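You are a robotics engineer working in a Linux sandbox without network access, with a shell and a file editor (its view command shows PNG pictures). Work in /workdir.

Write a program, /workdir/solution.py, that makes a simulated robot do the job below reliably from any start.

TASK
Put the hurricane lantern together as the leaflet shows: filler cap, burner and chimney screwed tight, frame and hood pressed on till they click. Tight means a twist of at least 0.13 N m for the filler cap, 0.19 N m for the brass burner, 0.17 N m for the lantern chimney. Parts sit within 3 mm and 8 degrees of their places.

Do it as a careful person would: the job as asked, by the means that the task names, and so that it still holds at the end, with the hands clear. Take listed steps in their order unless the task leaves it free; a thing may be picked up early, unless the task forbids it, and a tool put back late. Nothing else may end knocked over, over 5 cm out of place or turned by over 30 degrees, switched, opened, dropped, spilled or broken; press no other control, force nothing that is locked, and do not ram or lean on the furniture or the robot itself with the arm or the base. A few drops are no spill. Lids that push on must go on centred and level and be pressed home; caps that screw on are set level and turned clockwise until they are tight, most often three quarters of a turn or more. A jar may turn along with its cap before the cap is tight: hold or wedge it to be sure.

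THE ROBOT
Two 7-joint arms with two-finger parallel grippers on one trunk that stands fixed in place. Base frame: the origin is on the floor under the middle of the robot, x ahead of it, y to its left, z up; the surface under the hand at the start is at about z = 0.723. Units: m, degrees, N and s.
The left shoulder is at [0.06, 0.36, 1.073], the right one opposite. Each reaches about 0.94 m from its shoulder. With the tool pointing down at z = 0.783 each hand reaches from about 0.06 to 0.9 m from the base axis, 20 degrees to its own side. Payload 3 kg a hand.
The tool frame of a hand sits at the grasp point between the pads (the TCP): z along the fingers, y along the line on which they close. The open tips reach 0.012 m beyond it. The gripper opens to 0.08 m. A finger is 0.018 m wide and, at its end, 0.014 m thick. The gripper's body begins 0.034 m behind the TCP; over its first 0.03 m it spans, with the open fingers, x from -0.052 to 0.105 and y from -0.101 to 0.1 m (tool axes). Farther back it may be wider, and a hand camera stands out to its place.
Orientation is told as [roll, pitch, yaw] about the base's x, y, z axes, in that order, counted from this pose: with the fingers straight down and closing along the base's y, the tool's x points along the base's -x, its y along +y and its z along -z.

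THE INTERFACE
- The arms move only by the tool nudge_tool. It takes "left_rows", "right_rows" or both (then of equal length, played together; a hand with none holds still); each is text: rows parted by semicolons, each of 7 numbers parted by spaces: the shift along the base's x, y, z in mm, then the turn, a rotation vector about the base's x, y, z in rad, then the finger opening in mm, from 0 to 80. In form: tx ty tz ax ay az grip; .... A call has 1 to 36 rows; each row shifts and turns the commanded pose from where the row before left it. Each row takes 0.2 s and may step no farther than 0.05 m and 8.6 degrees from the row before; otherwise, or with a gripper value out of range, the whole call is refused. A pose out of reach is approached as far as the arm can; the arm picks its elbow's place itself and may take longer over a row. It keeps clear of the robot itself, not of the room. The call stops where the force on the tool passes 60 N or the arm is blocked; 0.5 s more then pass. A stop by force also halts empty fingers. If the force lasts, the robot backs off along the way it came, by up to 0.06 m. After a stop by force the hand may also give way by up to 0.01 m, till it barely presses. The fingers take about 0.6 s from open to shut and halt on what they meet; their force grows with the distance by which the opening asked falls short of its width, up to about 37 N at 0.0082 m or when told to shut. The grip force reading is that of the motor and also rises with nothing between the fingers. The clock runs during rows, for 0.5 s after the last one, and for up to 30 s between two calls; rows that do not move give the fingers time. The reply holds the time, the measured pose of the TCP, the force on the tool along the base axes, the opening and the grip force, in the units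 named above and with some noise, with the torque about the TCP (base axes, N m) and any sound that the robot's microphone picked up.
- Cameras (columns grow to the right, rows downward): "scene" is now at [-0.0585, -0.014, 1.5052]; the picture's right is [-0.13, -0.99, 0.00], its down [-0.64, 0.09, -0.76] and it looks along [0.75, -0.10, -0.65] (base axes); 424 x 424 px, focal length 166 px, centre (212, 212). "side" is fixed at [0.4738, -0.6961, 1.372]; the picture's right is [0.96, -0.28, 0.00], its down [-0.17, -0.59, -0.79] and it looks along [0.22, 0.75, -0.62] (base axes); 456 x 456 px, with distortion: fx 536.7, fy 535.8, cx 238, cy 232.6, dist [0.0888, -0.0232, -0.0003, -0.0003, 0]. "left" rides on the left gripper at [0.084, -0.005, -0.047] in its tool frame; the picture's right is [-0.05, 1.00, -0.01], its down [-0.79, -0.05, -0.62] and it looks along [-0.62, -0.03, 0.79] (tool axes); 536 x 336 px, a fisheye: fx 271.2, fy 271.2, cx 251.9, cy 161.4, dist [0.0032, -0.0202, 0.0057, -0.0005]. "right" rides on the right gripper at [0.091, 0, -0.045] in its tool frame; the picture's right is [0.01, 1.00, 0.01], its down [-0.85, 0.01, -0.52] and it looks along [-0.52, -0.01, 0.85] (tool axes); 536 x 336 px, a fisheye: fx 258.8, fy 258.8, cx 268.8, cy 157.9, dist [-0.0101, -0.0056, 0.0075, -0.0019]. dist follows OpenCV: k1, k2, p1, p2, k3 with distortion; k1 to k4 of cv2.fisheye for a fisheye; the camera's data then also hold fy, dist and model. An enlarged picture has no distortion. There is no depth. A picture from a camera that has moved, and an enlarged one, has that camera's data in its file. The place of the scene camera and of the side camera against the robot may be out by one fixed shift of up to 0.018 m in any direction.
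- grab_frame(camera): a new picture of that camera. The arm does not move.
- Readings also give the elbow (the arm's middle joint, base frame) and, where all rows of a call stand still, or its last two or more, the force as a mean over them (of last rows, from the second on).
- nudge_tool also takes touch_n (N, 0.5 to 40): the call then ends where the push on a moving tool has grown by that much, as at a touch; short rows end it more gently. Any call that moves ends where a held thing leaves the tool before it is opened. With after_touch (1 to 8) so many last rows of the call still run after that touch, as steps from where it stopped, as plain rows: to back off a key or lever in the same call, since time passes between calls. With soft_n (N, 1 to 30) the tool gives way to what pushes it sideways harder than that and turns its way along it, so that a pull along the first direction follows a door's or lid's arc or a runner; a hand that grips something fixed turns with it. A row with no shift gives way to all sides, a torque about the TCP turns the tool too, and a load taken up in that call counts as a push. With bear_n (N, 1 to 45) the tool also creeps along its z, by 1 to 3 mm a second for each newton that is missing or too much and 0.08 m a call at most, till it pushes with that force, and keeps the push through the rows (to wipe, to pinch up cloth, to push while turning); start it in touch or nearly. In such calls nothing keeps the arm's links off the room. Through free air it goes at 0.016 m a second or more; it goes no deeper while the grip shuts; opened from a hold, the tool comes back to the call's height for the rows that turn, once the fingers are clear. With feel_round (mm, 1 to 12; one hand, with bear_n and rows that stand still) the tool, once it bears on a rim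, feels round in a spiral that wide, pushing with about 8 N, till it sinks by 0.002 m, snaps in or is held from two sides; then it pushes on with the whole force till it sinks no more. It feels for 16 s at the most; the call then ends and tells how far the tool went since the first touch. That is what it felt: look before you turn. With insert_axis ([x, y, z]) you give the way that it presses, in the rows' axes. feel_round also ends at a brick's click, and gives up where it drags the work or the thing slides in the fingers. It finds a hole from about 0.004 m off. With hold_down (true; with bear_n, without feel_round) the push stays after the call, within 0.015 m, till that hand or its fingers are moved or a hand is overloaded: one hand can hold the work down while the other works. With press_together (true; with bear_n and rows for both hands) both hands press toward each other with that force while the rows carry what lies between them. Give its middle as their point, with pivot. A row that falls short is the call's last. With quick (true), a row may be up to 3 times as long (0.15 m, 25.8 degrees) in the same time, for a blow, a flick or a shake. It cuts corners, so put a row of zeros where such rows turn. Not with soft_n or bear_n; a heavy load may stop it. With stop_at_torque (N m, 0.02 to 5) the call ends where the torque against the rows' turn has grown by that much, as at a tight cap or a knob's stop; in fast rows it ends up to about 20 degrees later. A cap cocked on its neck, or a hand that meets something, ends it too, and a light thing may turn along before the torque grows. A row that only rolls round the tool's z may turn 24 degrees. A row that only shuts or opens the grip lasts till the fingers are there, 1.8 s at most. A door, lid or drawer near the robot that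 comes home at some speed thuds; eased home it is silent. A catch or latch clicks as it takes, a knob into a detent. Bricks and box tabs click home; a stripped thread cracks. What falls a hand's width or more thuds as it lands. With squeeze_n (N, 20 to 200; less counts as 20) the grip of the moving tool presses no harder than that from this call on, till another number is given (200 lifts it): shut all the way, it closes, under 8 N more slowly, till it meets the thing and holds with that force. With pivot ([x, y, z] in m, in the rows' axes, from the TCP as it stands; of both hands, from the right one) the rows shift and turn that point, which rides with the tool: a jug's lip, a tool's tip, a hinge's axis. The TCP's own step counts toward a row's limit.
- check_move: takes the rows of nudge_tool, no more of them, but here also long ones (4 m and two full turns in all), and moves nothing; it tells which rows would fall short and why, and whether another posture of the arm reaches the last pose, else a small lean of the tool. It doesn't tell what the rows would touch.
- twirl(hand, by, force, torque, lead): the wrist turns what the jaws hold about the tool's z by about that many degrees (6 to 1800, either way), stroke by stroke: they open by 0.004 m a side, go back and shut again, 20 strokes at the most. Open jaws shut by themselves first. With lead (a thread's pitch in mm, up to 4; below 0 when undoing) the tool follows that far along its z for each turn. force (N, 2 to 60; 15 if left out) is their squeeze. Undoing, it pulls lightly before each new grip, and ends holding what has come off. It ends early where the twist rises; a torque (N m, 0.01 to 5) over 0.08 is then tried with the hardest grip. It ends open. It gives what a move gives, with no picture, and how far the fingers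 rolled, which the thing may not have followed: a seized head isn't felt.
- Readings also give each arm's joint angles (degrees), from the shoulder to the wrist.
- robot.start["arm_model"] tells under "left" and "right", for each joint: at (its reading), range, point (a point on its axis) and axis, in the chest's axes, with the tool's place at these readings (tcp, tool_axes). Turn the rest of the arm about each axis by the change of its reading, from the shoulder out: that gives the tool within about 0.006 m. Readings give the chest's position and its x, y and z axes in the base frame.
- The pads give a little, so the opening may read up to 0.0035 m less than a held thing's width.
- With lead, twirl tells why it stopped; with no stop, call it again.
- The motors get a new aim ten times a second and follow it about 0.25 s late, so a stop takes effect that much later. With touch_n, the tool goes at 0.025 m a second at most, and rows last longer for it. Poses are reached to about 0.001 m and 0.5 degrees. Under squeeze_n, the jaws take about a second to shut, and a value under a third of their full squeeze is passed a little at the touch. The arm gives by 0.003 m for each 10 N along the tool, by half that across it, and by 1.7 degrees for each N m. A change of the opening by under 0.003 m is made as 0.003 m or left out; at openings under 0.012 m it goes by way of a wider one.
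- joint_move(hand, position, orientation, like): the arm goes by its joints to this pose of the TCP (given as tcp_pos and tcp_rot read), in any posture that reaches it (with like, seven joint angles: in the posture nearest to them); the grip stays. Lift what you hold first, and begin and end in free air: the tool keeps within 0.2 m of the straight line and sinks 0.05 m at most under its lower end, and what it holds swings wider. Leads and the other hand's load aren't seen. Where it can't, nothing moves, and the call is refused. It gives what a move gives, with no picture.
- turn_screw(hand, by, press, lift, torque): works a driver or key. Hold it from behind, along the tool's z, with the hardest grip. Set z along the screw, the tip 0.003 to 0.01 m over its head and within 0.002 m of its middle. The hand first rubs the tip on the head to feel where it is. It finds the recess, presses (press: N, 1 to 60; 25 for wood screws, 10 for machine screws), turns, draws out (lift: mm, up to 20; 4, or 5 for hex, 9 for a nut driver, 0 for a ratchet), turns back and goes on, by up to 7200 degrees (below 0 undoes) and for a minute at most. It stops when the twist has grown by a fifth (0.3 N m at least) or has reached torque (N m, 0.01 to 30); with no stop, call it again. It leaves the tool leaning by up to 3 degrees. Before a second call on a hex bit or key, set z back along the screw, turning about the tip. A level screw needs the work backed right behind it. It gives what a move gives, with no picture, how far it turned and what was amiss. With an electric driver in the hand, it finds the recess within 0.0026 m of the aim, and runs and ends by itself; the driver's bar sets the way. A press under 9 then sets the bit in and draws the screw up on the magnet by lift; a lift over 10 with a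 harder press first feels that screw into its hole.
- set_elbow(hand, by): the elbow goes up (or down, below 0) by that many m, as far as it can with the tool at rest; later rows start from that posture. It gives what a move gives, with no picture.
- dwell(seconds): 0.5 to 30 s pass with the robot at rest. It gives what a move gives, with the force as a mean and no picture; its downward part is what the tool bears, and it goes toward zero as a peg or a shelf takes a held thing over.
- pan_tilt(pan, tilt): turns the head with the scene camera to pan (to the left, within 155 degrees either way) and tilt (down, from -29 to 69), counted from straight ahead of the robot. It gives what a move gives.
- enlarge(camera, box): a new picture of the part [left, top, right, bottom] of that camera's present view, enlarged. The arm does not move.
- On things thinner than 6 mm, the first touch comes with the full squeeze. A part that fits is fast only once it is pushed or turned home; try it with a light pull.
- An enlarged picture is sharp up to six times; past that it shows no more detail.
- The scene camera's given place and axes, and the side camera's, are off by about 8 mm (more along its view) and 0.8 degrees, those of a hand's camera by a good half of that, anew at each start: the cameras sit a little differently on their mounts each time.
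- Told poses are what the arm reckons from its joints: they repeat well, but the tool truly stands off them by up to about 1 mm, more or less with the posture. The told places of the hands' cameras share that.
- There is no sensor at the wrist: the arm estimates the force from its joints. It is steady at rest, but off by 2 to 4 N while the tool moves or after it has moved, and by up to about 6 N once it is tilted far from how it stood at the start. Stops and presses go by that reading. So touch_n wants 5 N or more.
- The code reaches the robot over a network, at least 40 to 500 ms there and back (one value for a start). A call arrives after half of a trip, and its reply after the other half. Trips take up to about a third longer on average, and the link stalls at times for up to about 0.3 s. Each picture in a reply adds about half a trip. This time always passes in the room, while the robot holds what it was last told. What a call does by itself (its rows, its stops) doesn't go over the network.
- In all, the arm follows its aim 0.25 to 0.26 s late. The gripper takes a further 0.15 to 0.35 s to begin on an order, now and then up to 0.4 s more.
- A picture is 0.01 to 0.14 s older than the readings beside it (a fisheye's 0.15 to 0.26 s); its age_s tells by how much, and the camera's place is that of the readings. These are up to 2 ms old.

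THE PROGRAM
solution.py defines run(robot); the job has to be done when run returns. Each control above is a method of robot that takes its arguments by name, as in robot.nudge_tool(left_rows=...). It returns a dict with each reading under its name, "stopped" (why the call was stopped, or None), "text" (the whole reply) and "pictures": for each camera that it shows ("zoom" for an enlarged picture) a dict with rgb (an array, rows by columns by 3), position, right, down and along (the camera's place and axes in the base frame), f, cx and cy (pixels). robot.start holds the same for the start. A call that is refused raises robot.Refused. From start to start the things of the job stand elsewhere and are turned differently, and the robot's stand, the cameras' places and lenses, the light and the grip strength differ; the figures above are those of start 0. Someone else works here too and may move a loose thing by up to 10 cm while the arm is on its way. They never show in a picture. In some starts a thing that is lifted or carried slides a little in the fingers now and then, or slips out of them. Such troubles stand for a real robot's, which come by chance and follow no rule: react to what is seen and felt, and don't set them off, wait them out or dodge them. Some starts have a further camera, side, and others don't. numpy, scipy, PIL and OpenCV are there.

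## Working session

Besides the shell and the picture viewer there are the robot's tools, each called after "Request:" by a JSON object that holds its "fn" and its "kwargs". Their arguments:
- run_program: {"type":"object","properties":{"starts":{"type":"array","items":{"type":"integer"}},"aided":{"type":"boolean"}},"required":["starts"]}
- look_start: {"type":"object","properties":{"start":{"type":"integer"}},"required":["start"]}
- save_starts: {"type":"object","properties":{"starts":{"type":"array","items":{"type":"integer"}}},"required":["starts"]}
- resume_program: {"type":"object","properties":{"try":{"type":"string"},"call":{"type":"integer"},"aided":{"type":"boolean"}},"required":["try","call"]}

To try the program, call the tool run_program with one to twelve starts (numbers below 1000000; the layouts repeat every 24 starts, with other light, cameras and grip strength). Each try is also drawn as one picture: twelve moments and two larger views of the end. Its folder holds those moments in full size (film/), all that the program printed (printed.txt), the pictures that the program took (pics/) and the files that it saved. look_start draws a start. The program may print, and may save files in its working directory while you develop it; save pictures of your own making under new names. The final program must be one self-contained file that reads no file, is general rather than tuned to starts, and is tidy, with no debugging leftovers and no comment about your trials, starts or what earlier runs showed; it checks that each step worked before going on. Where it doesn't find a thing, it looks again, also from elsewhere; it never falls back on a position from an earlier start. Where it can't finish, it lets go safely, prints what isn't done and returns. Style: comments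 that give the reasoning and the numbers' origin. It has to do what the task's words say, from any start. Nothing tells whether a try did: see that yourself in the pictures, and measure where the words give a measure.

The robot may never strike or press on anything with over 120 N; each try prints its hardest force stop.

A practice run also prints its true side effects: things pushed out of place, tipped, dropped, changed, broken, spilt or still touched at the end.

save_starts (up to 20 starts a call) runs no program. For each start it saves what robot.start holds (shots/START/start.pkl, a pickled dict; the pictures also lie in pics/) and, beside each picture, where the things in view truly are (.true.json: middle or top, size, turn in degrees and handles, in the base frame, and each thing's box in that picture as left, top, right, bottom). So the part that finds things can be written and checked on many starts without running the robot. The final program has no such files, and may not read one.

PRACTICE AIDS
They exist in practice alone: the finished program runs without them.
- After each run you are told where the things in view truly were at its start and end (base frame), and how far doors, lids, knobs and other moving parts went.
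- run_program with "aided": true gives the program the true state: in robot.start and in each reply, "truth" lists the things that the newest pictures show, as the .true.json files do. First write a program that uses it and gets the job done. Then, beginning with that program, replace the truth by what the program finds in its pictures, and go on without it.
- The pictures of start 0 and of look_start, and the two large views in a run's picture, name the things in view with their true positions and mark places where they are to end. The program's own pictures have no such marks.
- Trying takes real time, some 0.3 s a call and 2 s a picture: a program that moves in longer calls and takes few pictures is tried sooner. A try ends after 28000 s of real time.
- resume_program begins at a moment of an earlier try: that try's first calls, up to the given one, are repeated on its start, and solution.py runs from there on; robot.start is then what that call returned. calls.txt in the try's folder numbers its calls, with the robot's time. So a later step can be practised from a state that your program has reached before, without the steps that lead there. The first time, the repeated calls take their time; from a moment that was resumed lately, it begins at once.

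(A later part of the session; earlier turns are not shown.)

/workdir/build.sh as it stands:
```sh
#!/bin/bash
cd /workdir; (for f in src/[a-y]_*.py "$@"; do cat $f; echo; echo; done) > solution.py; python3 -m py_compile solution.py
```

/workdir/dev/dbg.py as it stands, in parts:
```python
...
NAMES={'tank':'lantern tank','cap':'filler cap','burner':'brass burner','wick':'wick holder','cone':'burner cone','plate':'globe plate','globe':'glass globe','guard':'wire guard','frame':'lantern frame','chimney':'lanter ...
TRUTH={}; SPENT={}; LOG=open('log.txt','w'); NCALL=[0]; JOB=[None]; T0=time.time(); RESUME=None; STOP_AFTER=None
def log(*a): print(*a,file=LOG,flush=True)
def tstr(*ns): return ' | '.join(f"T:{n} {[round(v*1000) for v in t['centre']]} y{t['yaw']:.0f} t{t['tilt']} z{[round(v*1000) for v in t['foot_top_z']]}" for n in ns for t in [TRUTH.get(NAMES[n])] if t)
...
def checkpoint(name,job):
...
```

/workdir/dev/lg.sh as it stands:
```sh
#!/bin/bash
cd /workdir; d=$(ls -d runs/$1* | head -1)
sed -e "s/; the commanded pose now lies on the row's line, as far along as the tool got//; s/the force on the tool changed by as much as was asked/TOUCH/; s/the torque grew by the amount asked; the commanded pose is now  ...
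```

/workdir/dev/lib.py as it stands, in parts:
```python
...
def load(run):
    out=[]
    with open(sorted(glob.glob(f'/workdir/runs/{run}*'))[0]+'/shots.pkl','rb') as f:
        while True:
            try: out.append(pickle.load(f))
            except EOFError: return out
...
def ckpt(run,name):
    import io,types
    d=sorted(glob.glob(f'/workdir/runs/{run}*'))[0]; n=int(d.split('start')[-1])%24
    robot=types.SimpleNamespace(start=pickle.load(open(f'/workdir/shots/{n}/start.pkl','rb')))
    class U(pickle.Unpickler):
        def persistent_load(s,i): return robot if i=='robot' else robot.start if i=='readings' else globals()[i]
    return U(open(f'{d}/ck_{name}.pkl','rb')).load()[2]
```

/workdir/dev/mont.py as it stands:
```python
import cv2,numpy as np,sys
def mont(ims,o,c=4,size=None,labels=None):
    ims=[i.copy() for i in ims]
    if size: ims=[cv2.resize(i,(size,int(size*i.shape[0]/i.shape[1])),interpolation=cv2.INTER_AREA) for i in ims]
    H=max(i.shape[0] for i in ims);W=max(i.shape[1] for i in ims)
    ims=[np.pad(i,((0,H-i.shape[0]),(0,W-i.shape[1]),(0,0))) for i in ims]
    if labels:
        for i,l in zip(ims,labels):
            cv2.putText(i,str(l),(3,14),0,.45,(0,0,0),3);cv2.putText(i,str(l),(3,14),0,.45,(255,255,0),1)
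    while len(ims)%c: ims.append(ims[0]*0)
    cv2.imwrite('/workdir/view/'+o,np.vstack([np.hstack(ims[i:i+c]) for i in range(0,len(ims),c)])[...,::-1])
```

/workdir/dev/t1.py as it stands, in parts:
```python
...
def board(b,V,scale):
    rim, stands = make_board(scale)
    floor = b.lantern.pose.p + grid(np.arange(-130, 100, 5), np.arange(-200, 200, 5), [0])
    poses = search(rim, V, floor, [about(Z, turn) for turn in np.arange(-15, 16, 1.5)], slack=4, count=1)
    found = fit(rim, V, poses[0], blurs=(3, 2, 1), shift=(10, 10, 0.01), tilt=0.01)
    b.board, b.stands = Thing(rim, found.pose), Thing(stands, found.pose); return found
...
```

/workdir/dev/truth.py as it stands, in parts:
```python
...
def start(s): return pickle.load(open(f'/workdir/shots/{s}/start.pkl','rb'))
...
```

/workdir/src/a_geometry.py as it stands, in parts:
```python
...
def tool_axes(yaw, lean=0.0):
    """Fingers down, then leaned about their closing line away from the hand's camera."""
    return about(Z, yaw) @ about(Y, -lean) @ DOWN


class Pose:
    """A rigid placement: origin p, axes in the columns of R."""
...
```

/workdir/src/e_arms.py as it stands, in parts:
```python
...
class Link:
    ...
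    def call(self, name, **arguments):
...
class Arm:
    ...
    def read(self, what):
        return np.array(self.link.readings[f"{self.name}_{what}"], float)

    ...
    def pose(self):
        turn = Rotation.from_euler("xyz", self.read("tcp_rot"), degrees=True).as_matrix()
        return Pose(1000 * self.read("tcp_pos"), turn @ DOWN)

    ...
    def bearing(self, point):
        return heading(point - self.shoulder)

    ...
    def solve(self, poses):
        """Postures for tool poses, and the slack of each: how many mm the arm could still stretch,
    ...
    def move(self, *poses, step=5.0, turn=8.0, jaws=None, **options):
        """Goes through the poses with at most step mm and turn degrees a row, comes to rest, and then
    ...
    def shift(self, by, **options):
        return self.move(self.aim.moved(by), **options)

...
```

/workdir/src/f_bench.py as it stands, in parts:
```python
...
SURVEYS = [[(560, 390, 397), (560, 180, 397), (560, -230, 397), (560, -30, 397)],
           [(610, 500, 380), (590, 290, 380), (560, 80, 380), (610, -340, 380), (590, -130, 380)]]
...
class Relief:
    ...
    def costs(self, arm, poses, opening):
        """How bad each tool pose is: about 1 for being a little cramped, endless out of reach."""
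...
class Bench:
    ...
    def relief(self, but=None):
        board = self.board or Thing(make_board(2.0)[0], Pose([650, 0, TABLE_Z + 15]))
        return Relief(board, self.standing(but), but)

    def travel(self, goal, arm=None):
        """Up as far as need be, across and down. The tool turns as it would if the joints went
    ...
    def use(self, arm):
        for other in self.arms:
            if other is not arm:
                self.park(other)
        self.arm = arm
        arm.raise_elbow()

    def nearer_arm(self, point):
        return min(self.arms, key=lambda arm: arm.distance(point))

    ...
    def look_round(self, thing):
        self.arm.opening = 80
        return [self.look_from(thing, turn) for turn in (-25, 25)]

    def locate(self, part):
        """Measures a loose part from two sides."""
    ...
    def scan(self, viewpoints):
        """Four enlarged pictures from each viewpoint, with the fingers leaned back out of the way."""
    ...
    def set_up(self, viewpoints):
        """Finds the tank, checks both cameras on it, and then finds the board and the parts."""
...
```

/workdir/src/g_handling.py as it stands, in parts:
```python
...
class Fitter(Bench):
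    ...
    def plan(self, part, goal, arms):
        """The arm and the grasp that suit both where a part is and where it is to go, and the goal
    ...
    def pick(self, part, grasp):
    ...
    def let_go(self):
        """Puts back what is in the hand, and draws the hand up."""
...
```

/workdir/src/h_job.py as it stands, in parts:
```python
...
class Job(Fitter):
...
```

```bash
cd /workdir; for r in 031_start51 031_start68 031_start70 031_start66; do echo == $r; dev/lg.sh $r | grep -B7 -A3 "#.*left the tool" | cut -c1-220; done; grep -l "left the tool" runs/*/log.txt
```

```text
== 031_start51
 #478 pick t918/4.0 l [794.3 395.7 764.3] [0. 0. 0.] F[1.2 2.4 1.7] Mz0.19 w28.2 ["row 5: TOUCH"]
 #479 pick t919/6.4 l [794.4 395.7 764.3] [0.1 0. 0.] F[1.2 2.4 1.7] Mz0.18 w28.2 
 #480 pick t920/4.0 l [794.4 395.8 764.4] [0.1 0.1 0.] F[1.3 1.7 2.] Mz0.18 w17.9 
 #481 pick t922/2.0 l [794.3 395.8 784.6] [0.1 0. 0.] F[0.2 2.6 0.4] Mz0.12 w17.9 
 fit check_hold plate [793. 364.4 765.5] d [-0.8 0.2 -0.2] tilt 0.7 sup 0.51 err[-0. -0.6 -1.] t0
 fit check_hold plate [792.7 364.6 765.6] d [-1.2 0.4 -0.1] tilt 0.4 sup 0.52 err[-0.3 -0.4 -0.7] t0
>> insert plate (1310s)
 #483 travel t926/5.0 l [739.8 121.4 848.6] [0.5 0.6 -24.] F[1.7 2.9 0.4] Mz0.08 w0.0 [row 16: the held thing left the tool; the commanded pose is now the measured one]
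!! TROUBLE insert row 16: the held thing left the tool; the commanded pose is now the measured one T:plate [885, -33, 740] y-129 t179 z[735, 744]
>> let_go (1315s)
 #484 ease t928/1.5 l [739.8 121.5 848.6] [0.4 0.6 -24.] F[2.3 2.6 0.5] Mz0.13 w8.0 
== 031_start68
 #198 pick t376/0.8 l [591.6 220.9 778.7] [0.2 0. -14.8] F[1.2 -1. -0.7] Mz0.21 w30.0 
 #199 pick t379/1.3 l [591.9 220.8 758.6] [0.2 0. -14.8] F[0.6 -0.1 -0.1] Mz0.22 w30.0 
 #200 pick t380/1.7 l [592. 221.2 758.7] [-0.3 -0.2 -14.8] F[1.1 0. -1.5] Mz0.18 w13.4 
 #201 pick t382/2.4 l [591.3 221.8 778.6] [-0.3 -0.2 -14.8] F[1.1 -0.5 -4.1] Mz-0.04 w13.4 
 fit check_hold burner [591.1 221.7 746.5] d [-0. 0. -0.] tilt 0.4 sup 0.68 err[-0.8 -0.4 -0.6] t0
 fit check_hold burner [591.2 221.7 746.4] d [0.1 -0. -0.2] tilt 0.6 sup 0.68 err[-0.7 -0.4 -0.8] t0
>> insert burner (614s)
 #203 travel t383/1.5 l [616.1 194.7 821.6] [-0.5 0. -16.7] F[0.4 -1. -1.8] Mz-0.15 w0.0 [row 4: the held thing left the tool; the commanded pose is now the measured one]
!! TROUBLE insert row 4: the held thing left the tool; the commanded pose is now the measured one T:burner [545, 220, 735] y97 t129 z[709, 762]
>> let_go (615s)
 #204 ease t385/1.1 l [616.4 195.1 821.5] [-0.5 -0.1 -16.7] F[0.4 -0.7 -2.] Mz-0.11 w7.9 
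== 031_start70
 #407 pick t763/0.7 l [548.4 387.3 798.8] [0.1 0.1 29.8] F[0.4 0.3 1.] Mz0.1 w61.0 
 #408 pick t767/1.6 l [548.4 387.4 757.7] [0.1 0.1 29.8] F[0.7 0.3 2.4] Mz-0.06 w61.0 
 #409 pick t768/1.3 l [548.5 387.4 757.8] [0.1 0.1 29.8] F[0.8 0.4 2.4] Mz-0.04 w45.6 
 #410 pick t770/1.5 l [548.7 387.6 778.] [0.1 0.1 29.8] F[-0.1 1.8 0.1] Mz-0.03 w45.6 
 fit check_hold cone [547.9 387.1 749.9] d [-0.4 -0.3 -0.1] tilt 0.2 sup 0.63 err[-0.1 0.2 -0.1] t0
 fit check_hold cone [547.8 387.1 750.] d [-0.5 -0.3 -0.1] tilt 0.2 sup 0.64 err[-0.2 0.1 -0.1] t0
>> insert cone (1077s)
 #412 travel t773/2.3 l [603. 295.6 857.4] [0.1 0.3 3.8] F[0.8 0.8 0.7] Mz-0.11 w29.7 [heard: thud, row 9: the held thing left the tool; the commanded pose is now the measured one]
!! TROUBLE insert row 9: the held thing left the tool; the commanded pose is now the measured one T:cone [587, 320, 757] y-51 t9 z[728, 786]
>> let_go (1079s)
 #413 let_go t774/0.8 l [603.3 295.9 867.1] [0. 0.1 4.] F[0.7 0. -0.3] Mz-0.13 w0.0 
--
 #485 pick t922/3.9 l [784.2 443.4 765.4] [0. 0.1 0.2] F[0.5 1.4 2.8] Mz0.12 w27.4 ["row 5: TOUCH"]
 #486 pick t923/5.2 l [784.4 443.2 765.4] [0. 0. 0.2] F[0.6 0.8 2.5] Mz0.12 w27.4 
 #487 pick t924/3.9 l [784.4 443.2 765.5] [0. 0. 0.2] F[0.7 0.7 2.6] Mz0.16 w18.2 
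 #488 pick t926/1.9 l [784.3 443.1 785.5] [0. 0.1 0.2] F[0.6 0. 0.6] Mz-0.04 w17.9 
 fit check_hold plate [783.1 412.2 766.6] d [-0.9 0.3 -0.3] tilt 0.4 sup 0.55 err[0.1 0.2 -0.7] t0
 fit check_hold plate [783. 412.3 766.7] d [-1. 0.4 -0.2] tilt 0.3 sup 0.55 err[-0.1 0.3 -0.6] t0
>> insert plate (1267s)
 #490 travel t930/4.5 l [697.5 189.8 845.1] [0.2 0.8 -18.9] F[0.6 0.4 1.8] Mz0.1 w0.0 [row 17: the held thing left the tool; the commanded pose is now the measured one]
!! TROUBLE insert row 17: the held thing left the tool; the commanded pose is now the measured one T:plate [683, 159, 796] y177 t0 z[792, 800]
>> let_go (1271s)
 #491 ease t932/1.1 l [697.5 189.8 845.5] [0.2 0.8 -18.9] F[0.7 0.7 1.5] Mz0.07 w8.1 
== 031_start66
<< plan right lean 50
>> pick frame (1232s)
 #478 travel t899/2.0 r [722.1 -184.3 807.1] [-2.4 22. 13.8] F[-2. -0.4 0.1] Mz-0.23 w50.7 
 fit pick frame [608.6 -215.9 724.4] d [-0.6 -0.2 0.2] tilt 71.8 yaw 104.8 sup 0.65 err[-1.6 -0.3 25.] t72
 #480 pick t900/0.9 r [721. -184.7 806.8] [-2.4 22. 13.9] F[-1.8 -1.5 -0.8] Mz-0.2 w50.7 
 #481 pick t904/3.9 r [721.1 -185.3 764.9] [-2.4 22. 13.8] F[-0.3 -0.5 0.1] Mz-0.03 w50.7 
 #482 pick t905/6.7 r [721.1 -185.3 764.9] [-2.4 21.9 13.8] F[-0.3 -0.6 0.1] Mz-0.02 w36.3 
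 #483 pick t907/5.1 r [721.2 -185.2 784.5] [-2.3 22. 13.9] F[-1. 1.2 -0.6] Mz-0.26 w0.0 [row 6: the held thing left the tool; the commanded pose is now the measured one]
!! TROUBLE pick row 6: the held thing left the tool; the commanded pose is now the measured one T:frame [661, -201, 743] y101 t71 z[695, 790]
>> let_go (1252s)
 #484 ease t910/3.0 r [721.1 -185.2 784.5] [-2.4 22. 13.9] F[-0.9 1.5 -0.5] Mz-0.25 w8.1 
runs/031_start51/log.txt
runs/031_start66/log.txt
runs/031_start68/log.txt
runs/031_start70/log.txt
```

```bash
cd /workdir; ls runs/031_start51 runs/031_start51/film | head -50; ls runs/031_start51/pics | wc -l; du -sh runs; df -h . | tail -1
```

```text
runs/031_start51:
calls.txt
ck_burner.pkl
ck_cap.pkl
ck_cone.pkl
ck_plate.pkl
ck_tank.pkl
ck_tank8.pkl
ck_tank9.pkl
ck_wick.pkl
film
film.png
fits.pkl
joints.pkl
log.txt
pics
printed.txt
shots.pkl
solution.py

runs/031_start51/film:
00_0s.png
01_46s.png
02_98s.png
03_141s.png
04_180s.png
05_259s.png
06_326s.png
07_456s.png
08_563s.png
09_775s.png
10_908s.png
11_1044s.png
398
5.8G	runs
/dev/vda        252G  7.4G   74G  10% /
```

```bash
cd /workdir
cat > dev/x1.py <<'E'
def _run(robot):
    job=Job(robot); rng=np.random.default_rng(int(abs(robot.start['left_tcp_pos'][0])*1e4+abs(robot.start['pictures']['left']['f'])*100))
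    job.set_up(SURVEYS[0])
    for part in job.loose:
        try:
            if part.name not in('plate','frame'): part.leans=(-15,0,10,20,30,40,50)
            arm=job.plan(part,part.pose,job.arms)[0]; job.use(arm); job.locate(part)
            _,grasp,_=job.plan(part,part.pose,[arm]); job.pick(part,grasp)
            p=np.array([rng.uniform(650,740),np.clip(part.pose.p[1],-200,350),job.board.pose.p[2]+rng.uniform(80,100)])
            lean=rng.uniform(70,88) if part.name!='frame' else rng.uniform(0,60)
            if part.name in('plate','hood'): lean=100; p[2]=job.board.pose.p[2]+135
            job.travel(Pose(p,tool_axes(arm.bearing(p),lean)))
            arm.move(jaws=arm.width+9); job.link.call('dwell',seconds=1); arm.move(jaws=80); job.load=None; part.pose=None
            arm.shift(60*Z,step=20)
            job.travel(Pose(arm.aim.p,tool_axes(arm.bearing(p),0)))
        except Trouble as e:
            log('!!',e)
            try: job.let_go()
            except Trouble: pass
    job.scan(SURVEYS[0]); job.scan(SURVEYS[1])
    for part in job.loose:
        t=TRUTH[NAMES[part.name]]; part.pose=Pose(1000*np.array(t['centre'])-part.shape.middle); log('REST',tstr(part.name))
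    checkpoint('end',job)
    parts=list(job.loose)
    for part in sorted(parts,key=lambda p:p.pose.p[1]):
        job.loose=[part]+[p for p in parts if p is not part]
        if part.pose.p[2]<650: continue
        try: job.use(job.nearer_arm(part.middle)); job.look_round(part)
        except Trouble as e: log('!!',e)
E
./build.sh dev/dbg.py dev/x1.py; cat shots/0/pics/*left.true.json | head -40
```

```text
{"time_s": 0.0, "things": [{"name": "lantern tank", "centre": [0.787, -0.013, 0.752], "size": [0.116, 0.116, 0.046], "yaw": 20.0, "tilt": 0, "foot_top_z": [0.729, 0.775], "box": [94, 109, 158, 177]}, {"name": "wick holder", "centre": [0.911, 0.139, 0.755], "size": [0.013, 0.013, 0.051], "yaw": -23.0, "tilt": 0, "foot_top_z": [0.729, 0.78], "box": [211, 186, 218, 206]}, {"name": "burner cone", "centre": [0.774, 0.088, 0.753], "size": [0.048, 0.048, 0.048], "yaw": -47.0, "tilt": 0, "foot_top_z": [0.729, 0.777], "box": [161, 117, 190, 152]}, {"name": "globe plate", "centre": [0.838, 0.209, 0.745], "size": [0.082, 0.082, 0.008], "yaw": 110.0, "tilt": 0, "foot_top_z": [0.74, 0.749], "box": [226, 141, 272, 179]}, {"name": "glass globe", "centre": [0.828, -0.172, 0.765], "size": [0.069, 0.069, 0.071], "yaw": -132.0, "tilt": 0, "foot_top_z": [0.729, 0.8], "box": [47, 151, 83, 193]}, {"name": "wire guard", "centre": [0.811, -0.286, 0.752], "size": [0.078, 0.078, 0.048], "yaw": -138.0, "tilt": 0, "foot_top_z": [0.728, 0.777], "box": [13, 144, 48, 184]}, {"name": "filler cap", "centre": [0.613, 0.128, 0.73], "size": [0.022, 0.022, 0.014], "yaw": -158.0, "tilt": 0, "foot_top_z": [0.723, 0.737], "box": [176, 26, 194, 43]}, {"name": "brass burner", "centre": [0.699, 0.157, 0.744], "size": [0.033, 0.033, 0.03], "yaw": 106.0, "tilt": 0, "foot_top_z": [0.729, 0.759], "box": [199, 76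, 222, 100]}, {"name": "lantern frame", "centre": [0.657, -0.25, 0.748], "size": [0.121, 0.059, 0.114], "yaw": -167.0, "tilt": 75, "foot_top_z": [0.705, 0.791], "box": [-10, 62, 39, 130]}, {"name": "lantern chimney", "centre": [0.668, -0.115, 0.745], "size": [0.047, 0.047, 0.032], "yaw": -79.0, "tilt": 0, "foot_top_z": [0.729, 0.761], "box": [46, 75, 76, 108]}, {"name": "lantern hood", "centre": [0.538, -0.065, 0.737], "size": [0.055, 0.055, 0.028], "yaw": 80.0, "tilt": 0, "foot_top_z": [0.723, 0.751], "box": [49, -9, 89, 35]}, {"name": "teal pile", "centre": [0.806, 0.44, 0.773], "size": [0.163, 0.178, 0.02], "yaw": -94.0, "tilt": 0, "foot_top_z": [0.763, 0.783], "box": [332, 101, 427, 188]}, {"name": "folded baby t-shirt", "centre": [0.812, 0.438, 0.753], "size": [0.163, 0.178, 0.02], "yaw": -93.0, "tilt": 0, "foot_top_z": [0.741, 0.764], "box": [329, 97, 420, 175]}, {"name": "folded baby t-shirt", "centre": [0.808, 0.44, 0.733], "size": [0.163, 0.178, 0.02], "yaw": -95.0, "tilt": 0, "foot_top_z": [0.721, 0.744], "box": [328, 90, 418, 165]}, {"name": "yellow baby t-shirt", "centre": [0.747, -0.502, 0.759], "corners": [[0.664, -0.553, 0.732], [0.801, -0.568, 0.735], [0.836, -0.498, 0.736], [0.673, -0.45, 0.733]], "top_z": 0.828, "own_corners": [[0.711, -0.519, 0.733], [0.701, -0.454, 0.728], [0.71, -0.439, 0.728], [0.808, -0.556, 0.728]], "lies_open": 0.21, "neck": [0.738, -0.465, 0.76], "box": [-45, 101, -2, 181]}]}
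```

Request:
{"fn": "run_program", "kwargs": {"starts": [24,25,28,31,32,34,39,44], "aided": true}}

```text
start 24: the program ran to its end; ended at 691 s after 321 calls; force stops 0; side effects: none; picture: runs/032_start24/film.png
truly, at the start (base frame, m): lantern tank middle [0.787, -0.013, 0.752], turned 20.0 degrees; wick holder middle [0.911, 0.139, 0.755], turned -23.0 degrees; burner cone middle [0.774, 0.088, 0.753], turned -47.0 degrees; globe plate middle [0.838, 0.209, 0.745], turned 110.0 degrees; glass globe middle [0.828, -0.172, 0.765], turned -132.0 degrees; wire guard middle [0.811, -0.286, 0.752], turned -138.0 degrees; filler cap middle [0.613, 0.128, 0.73], turned -158.0 degrees; brass burner middle [0.699, 0.157, 0.744], turned 106.0 degrees; lantern frame middle [0.658, -0.252, 0.748], turned -167.0 degrees; lantern chimney middle [0.668, -0.115, 0.745], turned -79.0 degrees; lantern hood middle [0.538, -0.065, 0.737], turned 80.0 degrees; teal pile middle [0.806, 0.44, 0.773], turned -94.0 degrees; yellow baby t-shirt middle [0.747, -0.502, 0.759], its own corners (two of the hem, then the upper outer ends) [[0.711, -0.519, 0.733], [0.701, -0.454, 0.728], [0.71, -0.439, 0.728], [0.808, -0.556, 0.728]], the middle of its top edge [0.738, -0.465, 0.76], 21% lying open; folded baby t-shirt middle [0.812, 0.438, 0.753], turned -93.0 degrees; grey felt board middle [0.77, -0.047, 0.745], turned -95.0 degrees; pink washing basket middle [0.741, -0.496, 0.752], turned -94.0 degrees
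truly, at the end (base frame, m): lantern tank middle [0.787, -0.013, 0.752], turned 20.0 degrees; wick holder middle [0.911, 0.137, 0.755], turned -23.0 degrees; burner cone middle [0.775, 0.089, 0.753], turned -47.0 degrees; globe plate middle [0.853, 0.166, 0.743], turned 85.0 degrees; glass globe middle [0.83, -0.172, 0.765], turned -132.0 degrees; wire guard middle [0.783, -0.248, 0.752], turned -140.0 degrees; filler cap middle [0.614, 0.13, 0.73], turned -154.0 degrees; brass burner middle [0.699, 0.155, 0.744], turned 107.0 degrees; lantern frame middle [0.69, -0.257, 0.762], turned -123.0 degrees; lantern chimney middle [0.668, -0.115, 0.745], turned -79.0 degrees; lantern hood middle [0.537, -0.065, 0.737], turned 80.0 degrees; lantern leaflet middle [1.046, 0.047, 0.85], turned -90.0 degrees; grey felt board middle [0.77, -0.047, 0.745], turned -95.0 degrees; teal pile middle [0.806, 0.44, 0.773], turned -94.0 degrees; folded baby t-shirt middle [0.812, 0.438, 0.753], turned -93.0 degrees; folded baby t-shirt middle [0.808, 0.44, 0.733], turned -95.0 degrees
calls 321 597s

start 25: the program ran to its end; ended at 640 s after 338 calls; force stops 0; side effects: none; picture: runs/032_start25/film.png
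truly, at the start (base frame, m): lantern tank middle [0.758, 0.114, 0.755], turned 7.0 degrees; wick holder middle [0.906, 0.195, 0.751], turned 102.0 degrees; burner cone middle [0.661, -0.058, 0.756], turned -21.0 degrees; globe plate middle [0.811, 0.291, 0.747], turned -125.0 degrees; glass globe middle [0.79, -0.117, 0.767], turned -166.0 degrees; wire guard middle [0.823, -0.241, 0.755], turned 140.0 degrees; filler cap middle [0.571, 0.005, 0.733], turned -23.0 degrees; brass burner middle [0.73, 0.235, 0.747], turned -84.0 degrees; lantern frame middle [0.665, -0.228, 0.749], turned 119.0 degrees; lantern chimney middle [0.878, 0.15, 0.748], turned -127.0 degrees; lantern hood middle [0.559, -0.091, 0.74], turned 47.0 degrees; yellow baby t-shirt middle [0.763, -0.442, 0.762], its own corners (two of the hem, then the upper outer ends) [[0.728, -0.46, 0.736], [0.716, -0.396, 0.731], [0.724, -0.38, 0.73], [0.826, -0.495, 0.731]], the middle of its top edge [0.753, -0.406, 0.763], 21% lying open; pink washing basket middle [0.757, -0.437, 0.754], turned -93.0 degrees; grey felt board middle [0.753, 0.034, 0.747], turned -93.0 degrees; teal pile middle [0.796, 0.501, 0.776], turned -92.0 degrees; folded baby t-shirt middle [0.803, 0.499, 0.756], turned -92.0 degrees
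truly, at the end (base frame, m): lantern tank middle [0.758, 0.114, 0.755], turned 7.0 degrees; wick holder middle [0.908, 0.195, 0.751], turned 102.0 degrees; burner cone middle [0.662, -0.056, 0.756], turned -21.0 degrees; globe plate middle [0.812, 0.291, 0.747], turned -124.0 degrees; glass globe middle [0.79, -0.033, 0.767], turned -166.0 degrees; wire guard middle [0.823, -0.24, 0.755], turned 138.0 degrees; filler cap middle [0.572, 0.006, 0.733], turned -22.0 degrees; brass burner middle [0.73, 0.238, 0.747], turned -84.0 degrees; lantern frame middle [0.679, -0.204, 0.751], turned 110.0 degrees; lantern chimney middle [0.88, 0.153, 0.748], turned -124.0 degrees; lantern hood middle [0.56, -0.091, 0.74], turned 47.0 degrees; teal pile middle [0.796, 0.501, 0.776], turned -92.0 degrees; folded baby t-shirt middle [0.803, 0.499, 0.756], turned -92.0 degrees; folded baby t-shirt middle [0.799, 0.501, 0.736], turned -93.0 degrees; grey felt board middle [0.753, 0.034, 0.747], turned -93.0 degrees; lantern leaflet middle [1.023, -0.025, 0.855], turned -94.0 degrees
calls 338 574s

start 28: the program ran to its end; ended at 617 s after 330 calls; force stops 0; side effects: none; picture: runs/032_start28/film.png
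truly, at the start (base frame, m): lantern tank middle [0.791, 0.069, 0.75], turned -88.0 degrees; wick holder middle [0.644, 0.401, 0.746], turned -16.0 degrees; burner cone middle [0.759, -0.075, 0.751], turned 28.0 degrees; globe plate middle [0.793, 0.331, 0.742], turned -31.0 degrees; glass globe middle [0.845, -0.079, 0.763], turned -144.0 degrees; wire guard middle [0.853, -0.215, 0.75], turned 12.0 degrees; filler cap middle [0.677, 0.098, 0.734], turned 137.0 degrees; brass burner middle [0.607, 0.256, 0.74], turned 130.0 degrees; lantern frame middle [0.677, -0.19, 0.744], turned 158.0 degrees; lantern chimney middle [0.845, 0.231, 0.743], turned -173.0 degrees; lantern hood middle [0.583, 0.139, 0.734], turned -12.0 degrees; grey felt board middle [0.763, 0.064, 0.742], turned -86.0 degrees; yellow baby t-shirt middle [0.823, -0.408, 0.756], its own corners (two of the hem, then the upper outer ends) [[0.791, -0.43, 0.731], [0.772, -0.367, 0.726], [0.778, -0.351, 0.725], [0.892, -0.453, 0.725]], the middle of its top edge [0.809, -0.373, 0.758], 21% lying open; pink washing basket middle [0.817, -0.403, 0.75], turned -86.0 degrees
truly, at the end (base frame, m): lantern tank middle [0.791, 0.069, 0.75], turned -88.0 degrees; wick holder middle [0.645, 0.402, 0.746], turned -16.0 degrees; burner cone middle [0.759, -0.075, 0.751], turned 28.0 degrees; globe plate middle [0.792, 0.329, 0.742], turned -32.0 degrees; glass globe middle [0.845, -0.079, 0.763], turned -144.0 degrees; wire guard middle [0.852, -0.215, 0.75], turned 15.0 degrees; filler cap middle [0.676, 0.097, 0.734], turned 137.0 degrees; brass burner middle [0.608, 0.257, 0.741], turned 129.0 degrees; lantern frame middle [0.631, -0.222, 0.743], turned 105.0 degrees; lantern chimney middle [0.847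, 0.232, 0.743], turned -173.0 degrees; lantern hood middle [0.584, 0.14, 0.734], turned -12.0 degrees; teal pile middle [0.755, 0.534, 0.77], turned -86.0 degrees; folded baby t-shirt middle [0.762, 0.532, 0.75], turned -86.0 degrees; folded baby t-shirt middle [0.758, 0.534, 0.73], turned -87.0 degrees; grey felt board middle [0.763, 0.064, 0.742], turned -86.0 degrees
calls 330 526s

start 31: the program ran to its end; ended at 628 s after 341 calls; force stops 0; side effects: none; picture: runs/032_start31/film.png
truly, at the start (base frame, m): lantern tank middle [0.808, 0.106, 0.757], turned -28.0 degrees; wick holder middle [0.773, 0.379, 0.76], turned -134.0 degrees; burner cone middle [0.691, 0.036, 0.758], turned 153.0 degrees; globe plate middle [0.842, 0.358, 0.749], turned -73.0 degrees; glass globe middle [0.825, -0.028, 0.77], turned -127.0 degrees; wire guard middle [0.881, -0.15, 0.757], turned -79.0 degrees; filler cap middle [0.762, 0.234, 0.74], turned -32.0 degrees; brass burner middle [0.673, 0.246, 0.748], turned -122.0 degrees; lantern frame middle [0.682, -0.14, 0.75], turned 78.0 degrees; lantern chimney middle [0.818, 0.254, 0.749], turned 48.0 degrees; lantern hood middle [0.608, 0.043, 0.74], turned 161.0 degrees; yellow baby t-shirt middle [0.832, -0.393, 0.762], its own corners (two of the hem, then the upper outer ends) [[0.798, -0.413, 0.737], [0.782, -0.35, 0.731], [0.79, -0.334, 0.731], [0.898, -0.442, 0.731]], the middle of its top edge [0.82, -0.357, 0.764], 21% lying open; pink washing basket middle [0.826, -0.388, 0.757], turned -89.0 degrees; teal pile middle [0.813, 0.551, 0.776], turned -89.0 degrees
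truly, at the end (base frame, m): lantern tank middle [0.808, 0.106, 0.757], turned -28.0 degrees; wick holder middle [0.775, 0.38, 0.76], turned -134.0 degrees; burner cone middle [0.691, 0.034, 0.758], turned 153.0 degrees; globe plate middle [0.843, 0.36, 0.749], turned -73.0 degrees; glass globe middle [0.826, -0.03, 0.77], turned -127.0 degrees; wire guard middle [0.881, -0.151, 0.757], turned -73.0 degrees; filler cap middle [0.763, 0.234, 0.74], turned -34.0 degrees; brass burner middle [0.673, 0.248, 0.748], turned -125.0 degrees; lantern frame middle [0.644, -0.143, 0.749], turned 112.0 degrees; lantern chimney middle [0.819, 0.256, 0.749], turned 48.0 degrees; lantern hood middle [0.609, 0.043, 0.74], turned 160.0 degrees; teal pile middle [0.813, 0.551, 0.776], turned -89.0 degrees; folded baby t-shirt middle [0.82, 0.549, 0.756], turned -89.0 degrees; folded baby t-shirt middle [0.816, 0.551, 0.736], turned -90.0 degrees; grey felt board middle [0.796, 0.082, 0.749], turned -89.0 degrees; lantern leaflet middle [1.079, 0.08, 0.854], turned -98.0 degrees
calls 341 581s

start 32: the program ran to its end; ended at 617 s after 328 calls; force stops 0; side effects: none; picture: runs/032_start32/film.png
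truly, at the start (base frame, m): lantern tank middle [0.785, 0.066, 0.745], turned -98.0 degrees; wick holder middle [0.722, 0.437, 0.748], turned 42.0 degrees; burner cone middle [0.753, -0.04, 0.746], turned 141.0 degrees; globe plate middle [0.829, 0.359, 0.737], turned -120.0 degrees; glass globe middle [0.705, -0.198, 0.758], turned -87.0 degrees; wire guard middle [0.86, -0.188, 0.745], turned 152.0 degrees; filler cap middle [0.718, 0.279, 0.728], turned -151.0 degrees; brass burner middle [0.574, 0.077, 0.73], turned 46.0 degrees; lantern frame middle [0.615, -0.118, 0.737], turned 92.0 degrees; lantern chimney middle [0.847, 0.191, 0.737], turned 136.0 degrees; lantern hood middle [0.668, 0.222, 0.736], turned -68.0 degrees; yellow baby t-shirt middle [0.737, -0.388, 0.75], its own corners (two of the hem, then the upper outer ends) [[0.702, -0.405, 0.725], [0.693, -0.34, 0.72], [0.702, -0.325, 0.719], [0.797, -0.444, 0.719]], the middle of its top edge [0.729, -0.352, 0.752], 21% lying open; pink washing basket middle [0.732, -0.383, 0.746], turned -96.0 degrees; grey felt board middle [0.753, 0.088, 0.737], turned -96.0 degrees
truly, at the end (base frame, m): lantern tank middle [0.785, 0.066, 0.745], turned -98.0 degrees; wick holder middle [0.722, 0.438, 0.748], turned 42.0 degrees; burner cone middle [0.755, -0.04, 0.746], turned 141.0 degrees; globe plate middle [0.828, 0.361, 0.737], turned -121.0 degrees; glass globe middle [0.701, -0.198, 0.758], turned -85.0 degrees; wire guard middle [0.86, -0.188, 0.745], turned 156.0 degrees; filler cap middle [0.719, 0.281, 0.728], turned -151.0 degrees; brass burner middle [0.574, 0.078, 0.73], turned 45.0 degrees; lantern frame middle [0.549, -0.104, 0.736], turned 95.0 degrees; lantern chimney middle [0.847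, 0.192, 0.737], turned 135.0 degrees; lantern hood middle [0.668, 0.224, 0.736], turned -68.0 degrees; teal pile middle [0.821, 0.552, 0.764], turned -96.0 degrees; folded baby t-shirt middle [0.827, 0.549, 0.744], turned -95.0 degrees; folded baby t-shirt middle [0.823, 0.552, 0.724], turned -96.0 degrees; grey felt board middle [0.753, 0.088, 0.737], turned -96.0 degrees; yellow baby t-shirt middle [0.737, -0.388, 0.75], its own corners (two of the hem, then the upper outer ends) [[0.702, -0.405, 0.725], [0.693, -0.34, 0.72], [0.702, -0.325, 0.719], [0.797, -0.444, 0.719]], the middle of its top edge [0.729, -0.352, 0.752], 21% lying open
calls 328 558s

start 34: the program ran to its end; ended at 549 s after 320 calls; force stops 0; side effects: none; picture: runs/032_start34/film.png
truly, at the start (base frame, m): lantern tank middle [0.8, -0.063, 0.757], turned 83.0 degrees; wick holder middle [0.911, 0.175, 0.753], turned -96.0 degrees; burner cone middle [0.746, 0.217, 0.758], turned 18.0 degrees; globe plate middle [0.813, 0.177, 0.749], turned -113.0 degrees; glass globe middle [0.816, -0.189, 0.769], turned -177.0 degrees; wire guard middle [0.793, -0.327, 0.757], turned 61.0 degrees; filler cap middle [0.694, -0.087, 0.741], turned -143.0 degrees; brass burner middle [0.58, -0.069, 0.742], turned 99.0 degrees; lantern frame middle [0.664, -0.349, 0.753], turned -58.0 degrees; lantern chimney middle [0.686, -0.159, 0.75], turned 21.0 degrees; lantern hood middle [0.59, 0.05, 0.741], turned -163.0 degrees; teal pile middle [0.797, 0.387, 0.778], turned -92.0 degrees; folded baby t-shirt middle [0.804, 0.385, 0.757], turned -92.0 degrees; folded baby t-shirt middle [0.8, 0.387, 0.737], turned -93.0 degrees; grey felt board middle [0.757, -0.08, 0.749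], turned -92.0 degrees
truly, at the end (base frame, m): lantern tank middle [0.8, -0.063, 0.757], turned 83.0 degrees; wick holder middle [0.911, 0.173, 0.753], turned -97.0 degrees; burner cone middle [0.745, 0.216, 0.758], turned 19.0 degrees; globe plate middle [0.814, 0.178, 0.749], turned -116.0 degrees; glass globe middle [0.816, -0.188, 0.769], turned -177.0 degrees; wire guard middle [0.792, -0.326, 0.757], turned 61.0 degrees; filler cap middle [0.694, -0.086, 0.741], turned -146.0 degrees; brass burner middle [0.58, -0.07, 0.742], turned 99.0 degrees; lantern frame middle [0.746, -0.208, 0.753], turned -88.0 degrees; lantern chimney middle [0.686, -0.158, 0.75], turned 21.0 degrees; lantern hood middle [0.59, 0.051, 0.741], turned -163.0 degrees; teal pile middle [0.797, 0.387, 0.778], turned -92.0 degrees; folded baby t-shirt middle [0.804, 0.385, 0.757], turned -92.0 degrees; folded baby t-shirt middle [0.8, 0.387, 0.737], turned -93.0 degrees; grey felt board middle [0.757, -0.081, 0.749], turned -92.0 degrees; lantern leaflet middle [1.043, -0.029, 0.86], turned -98.0 degrees
calls 320 507s

start 39: the program ran to its end; ended at 678 s after 334 calls; force stops 0; side effects: none; picture: runs/032_start39/film.png
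truly, at the start (base frame, m): lantern tank middle [0.765, 0.197, 0.743], turned -6.0 degrees; wick holder middle [0.779, 0.343, 0.746], turned -51.0 degrees; burner cone middle [0.688, 0.016, 0.744], turned -63.0 degrees; globe plate middle [0.813, 0.408, 0.735], turned -59.0 degrees; glass globe middle [0.873, 0.022, 0.756], turned -40.0 degrees; wire guard middle [0.828, -0.113, 0.743], turned 109.0 degrees; filler cap middle [0.646, 0.345, 0.726], turned 106.0 degrees; brass burner middle [0.584, 0.113, 0.728], turned 122.0 degrees; lantern frame middle [0.676, -0.103, 0.736], turned 88.0 degrees; lantern chimney middle [0.891, 0.274, 0.735], turned -22.0 degrees; lantern hood middle [0.739, 0.305, 0.734], turned 39.0 degrees; yellow baby t-shirt middle [0.812, -0.334, 0.749], its own corners (two of the hem, then the upper outer ends) [[0.778, -0.355, 0.723], [0.762, -0.291, 0.718], [0.769, -0.275, 0.718], [0.878, -0.383, 0.718]], the middle of its top edge [0.799, -0.298, 0.75], 21% lying open; pink washing basket middle [0.806, -0.329, 0.742], turned -89.0 degrees
truly, at the end (base frame, m): lantern tank middle [0.765, 0.197, 0.743], turned -6.0 degrees; wick holder middle [0.779, 0.344, 0.746], turned -51.0 degrees; burner cone middle [0.689, 0.016, 0.744], turned -63.0 degrees; globe plate middle [0.813, 0.408, 0.735], turned -59.0 degrees; glass globe middle [0.835, 0.094, 0.756], turned -41.0 degrees; wire guard middle [0.829, -0.113, 0.743], turned 112.0 degrees; filler cap middle [0.645, 0.346, 0.726], turned 106.0 degrees; brass burner middle [0.675, 0.102, 0.735], turned 138.0 degrees; lantern frame middle [0.622, -0.122, 0.735], turned 109.0 degrees; lantern chimney middle [0.891, 0.273, 0.735], turned -22.0 degrees; lantern hood middle [0.74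, 0.305, 0.734], turned 40.0 degrees; teal pile middle [0.783, 0.609, 0.763], turned -89.0 degrees; folded baby t-shirt middle [0.79, 0.608, 0.743], turned -88.0 degrees; folded baby t-shirt middle [0.786, 0.609, 0.723], turned -89.0 degrees; grey felt board middle [0.771, 0.14, 0.735], turned -89.0 degrees; lantern leaflet middle [1.036, 0.201, 0.836], turned -89.0 degrees
calls 334 600s

start 44: the program ran to its end; ended at 673 s after 349 calls; force stops 0; side effects: none; picture: runs/032_start44/film.png
truly, at the start (base frame, m): lantern tank middle [0.784, 0.091, 0.75], turned -172.0 degrees; wick holder middle [0.843, 0.235, 0.753], turned -144.0 degrees; burner cone middle [0.7, 0.179, 0.751], turned -173.0 degrees; globe plate middle [0.766, 0.33, 0.743], turned 48.0 degrees; glass globe middle [0.73, -0.104, 0.763], turned -10.0 degrees; wire guard middle [0.861, -0.177, 0.751], turned 148.0 degrees; filler cap middle [0.681, 0.287, 0.734], turned -130.0 degrees; brass burner middle [0.592, 0.222, 0.742], turned 95.0 degrees; lantern frame middle [0.672, -0.209, 0.745], turned -180.0 degrees; lantern chimney middle [0.648, 0.0, 0.743], turned -35.0 degrees; lantern hood middle [0.55, 0.032, 0.735], turned 105.0 degrees; teal pile middle [0.721, 0.528, 0.77], turned -84.0 degrees; yellow baby t-shirt middle [0.821, -0.41, 0.756], its own corners (two of the hem, then the upper outer ends) [[0.79, -0.433, 0.731], [0.768, -0.371, 0.726], [0.774, -0.355, 0.725], [0.891, -0.453, 0.725]], the middle of its top edge [0.806, -0.375, 0.758], 21% lying open; folded baby t-shirt middle [0.728, 0.527, 0.75], turned -84.0 degrees; pink washing basket middle [0.815, -0.405, 0.749], turned -84.0 degrees; grey felt board middle [0.744, 0.06, 0.743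], turned -84.0 degrees
truly, at the end (base frame, m): lantern tank middle [0.784, 0.091, 0.75], turned -172.0 degrees; wick holder middle [0.84, 0.237, 0.753], turned -140.0 degrees; burner cone middle [0.69, 0.239, 0.751], turned -176.0 degrees; globe plate middle [0.765, 0.33, 0.743], turned 51.0 degrees; glass globe middle [0.73, -0.102, 0.763], turned -11.0 degrees; wire guard middle [0.86, -0.174, 0.751], turned 153.0 degrees; filler cap middle [0.682, 0.289, 0.734], turned -129.0 degrees; brass burner middle [0.592, 0.222, 0.742], turned 96.0 degrees; lantern frame middle [0.669, -0.218, 0.745], turned 180.0 degrees; lantern chimney middle [0.648, -0.002, 0.743], turned -35.0 degrees; lantern hood middle [0.55, 0.032, 0.735], turned 105.0 degrees; teal pile middle [0.721, 0.528, 0.77], turned -84.0 degrees; folded baby t-shirt middle [0.728, 0.527, 0.75], turned -84.0 degrees; folded baby t-shirt middle [0.723, 0.529, 0.73], turned -85.0 degrees; grey felt board middle [0.744, 0.06, 0.743], turned -84.0 degrees; lantern leaflet middle [1.011, 0.106, 0.853], turned -82.0 degrees
calls 349 614s
```

```bash
cd /workdir; dev/lg.sh 032_start25 | grep -B1 "^!!" | cut -c1-260 | head -30; python3 -c "
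import pickle,numpy as np
s=pickle.load(open('shots/1/start.pkl','rb')); print(s['arm_model']['left']['range'])"
```

```text
 #55 travel t110/5.3 r [709. 7.1 892.6] [1.5 -66.9 27.1] F[-2. -0.1 -1.8] Mz0.0 w20.7 [right hand out of reach, approached as far as the arm can: row 17 (row 17: joint 5, 7 at its end (1 is at the shoulder); short by 0.006 m and 4.0 degrees)]
!! it is out of reach
--
 #75 travel t155/6.3 l [689. 234.9 872.8] [2.1 -62.9 -13.5] F[0.7 -1.6 0.3] Mz0.06 w13.2 [left hand out of reach, approached as far as the arm can: row 18 (row 18: joint 5 at its end (1 is at the shoulder); short by 0.002 m and 4.0 degrees)]
!! it is out of reach
--
 #95 travel t195/5.0 l [761.6 195.4 848.2] [3.1 -63.6 -16.2] F[1.1 -0.9 0.3] Mz0.03 w11.2 [left hand out of reach, approached as far as the arm can: row 13 (row 13: joint 2, 5 at its end (1 is at the shoulder); short by 0.015 m and 5.0 degrees)]
!! it is out of reach
--
 #115 travel t236/4.7 l [679.8 -58.5 841.7] [-1.6 -64.3 -32.5] F[0.6 -2.1 0.4] Mz-0.01 w45.4 [left hand out of reach, approached as far as the arm can: row 17 (row 17: joint 5 at its end (1 is at the shoulder); short by 0.001 m and 4.0 degrees)]
!! it is out of reach
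--
 #136 travel t280/6.8 l [735.3 301.7 924.1] [-2.5 -68.3 -3.] F[-0.4 -2. 0.4] Mz0.14 w17.7 [left hand out of reach, approached as far as the arm can: row 21 (row 21: joint 2, 5 at its end (1 is at the shoulder); short by 0.004 m and 3.0 degrees)]
!! it is out of reach
--
 fit pick globe [788.5 -116.5 730.7] d [-0.3 0.2 -0.3] tilt 0.0 sup 0.05 err[-1.5 -83.5 -1.4] t0
!! TROUBLE pick it has been moved T:globe [790, -33, 767] y-166 t0 z[732, 802]
!! it has been moved
--
 #166 travel t342/6.6 r [683.4 -200.4 917.9] [-1.4 -66.7 15.9] F[-1.8 -0.7 -2.9] Mz-0.02 w2.4 [right hand out of reach, approached as far as the arm can: row 22 (row 22: joint 5 at its end (1 is at the shoulder); short by 0.005 m and 3.0 degrees)]
!! it is out of reach
--
 #205 travel t424/3.8 l [718.9 149. 824.5] [-4.9 -61. -12.7] F[0.3 -2.2 1.] Mz0.2 w44.5 [left hand out of reach, approached as far as the arm can: row 15 (row 15: joint 5 at its end (1 is at the shoulder); short by 0.013 m and 4.0 degrees)]
!! it is out of reach
--
 #225 travel t465/4.0 l [678.5 -90.6 942.1] [2. -71.3 -38.5] F[0.4 -2.3 1.2] Mz0.1 w16.3 [left hand out of reach, approached as far as the arm can: row 18 (row 18: joint 5 at its end (1 is at the shoulder); short by 0.004 m and 2.0 degrees)]
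!! it is out of reach
[[-164.0, 164.0], [-99.0, 99.0], [-164.0, 164.0], [6.0, 174.0], [-164.0, 164.0], [-33.0, 179.0], [-209.0, 119.0]]
```

```bash
cd /workdir && python3 - <<'E'
s=open('dev/x1.py').read()
s=s.replace("job.travel(Pose(p,tool_axes(arm.bearing(p),lean)))","""ts=[Pose(p,tool_axes(arm.bearing(p)+y,lean)) for y in range(-120,121,15)]; sl=arm.solve(ts)[1]; c=job.relief().costs(arm,ts,80); log('SLACK',lean,sl,c)
            job.travel(ts[np.argmin(c-np.minimum(sl,40))])""")
open('dev/x1.py','w').write(s)
E
cat > dev/q4.py <<'E'
from lib import *
job=ckpt('031_start56','cap'); arm=job.arms[0]
for p in([620,200,770],[700,100,770],[780,100,770]):
  print(p)
  for lean in(-60,-40,40,60,70,80,100):
    ts=[Pose(p,tool_axes(arm.bearing(np.array(p))+y,lean)) for y in range(-180,180,30)]; print(lean,np.round(arm.solve(ts)[1]))
E
cd dev; python3 q4.py; cd ..; ./build.sh dev/dbg.py dev/x1.py
```

```text
[620, 200, 770]
-60 [-35.  -2.  36.  44.  36.  12. -49.  12.  36.  44.  36. -53.]
-40 [ -7.   7.  42.  52.  48.  42.  39.  42.  48.  52.  42. -46.]
40 [ 25.  42.  48.  52.  42.   7.  -7.   7.  -6. -16. -29.   5.]
60 [-50.  12.  36.  44.  36.  -2. -35.  -2. -28. -25. -30.   2.]
70 [-74. -77.  28.  39.  31.  -0. -47.  -0. -35. -28. -29. -77.]
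80 [ -60. -141.   20.   33.   25.  -14.  -57.  -14.  -39.  -29.  -26.  -66.]
100 [ -59. -100.  -27.   20.   13.  -55.  -73.  -55.  -44.  -29.  -27. -370.]
[700, 100, 770]
-60 [-20.   8.  30.  29. -86. -25. -46. -29. -86.  29.  30. -55.]
-40 [   7.   20.   41.   38.   21. -116. -178. -116.   21.   38.   41.  -43.]
40 [-178. -116.   21.   38.   41.   20.    7.   20.    9.   -6.  -20. -116.]
60 [-46. -53. -86.  29.  30.   8. -20.   8. -13. -13. -86. -25.]
70 [-133.  -89. -192.   23.   24.   -3.  -32.   -3.  -20.  -15. -192. -321.]
80 [-165.  -66. -233.   17.   18.  -20.  -41.  -20.  -26.  -15. -233. -336.]
100 [-121.  -49. -156.   -2.    6.  -68.  -55.  -68.  -33.  -11. -156. -319.]
[780, 100, 770]
-60 [  -9.   10.   24.  -25. -287. -119. -103. -208. -288.  -25.   24.  -57.]
-40 [  17.   30.   32.   14. -165. -283. -112. -283. -165.   14.   32.  -39.]
40 [-112. -283. -165.   14.   32.   30.   17.   30.   18.    2. -165. -283.]
60 [-103. -119. -287.  -25.   24.   10.   -9.   10.   -2.  -25. -287. -297.]
70 [-102.  -45. -283.  -37.   18.   -5.  -20.   -5.  -10.  -37. -275. -314.]
80 [-238.  -47. -242.  -85.   12.  -23.  -29.  -23.  -16.  -85. -242. -317.]
100 [-210.  -11.  -89. -211.   -1.  -60.  -34.  -60.  -23. -211.  -89. -280.]
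```

```bash
cd /workdir && sed -i 's/rng.uniform(650,740)/rng.uniform(630,700)/' dev/x1.py && ./build.sh dev/dbg.py dev/x1.py; rm -rf runs/032_*/pics runs/02[0-6]_*/pics
```

```text
(no output)
```

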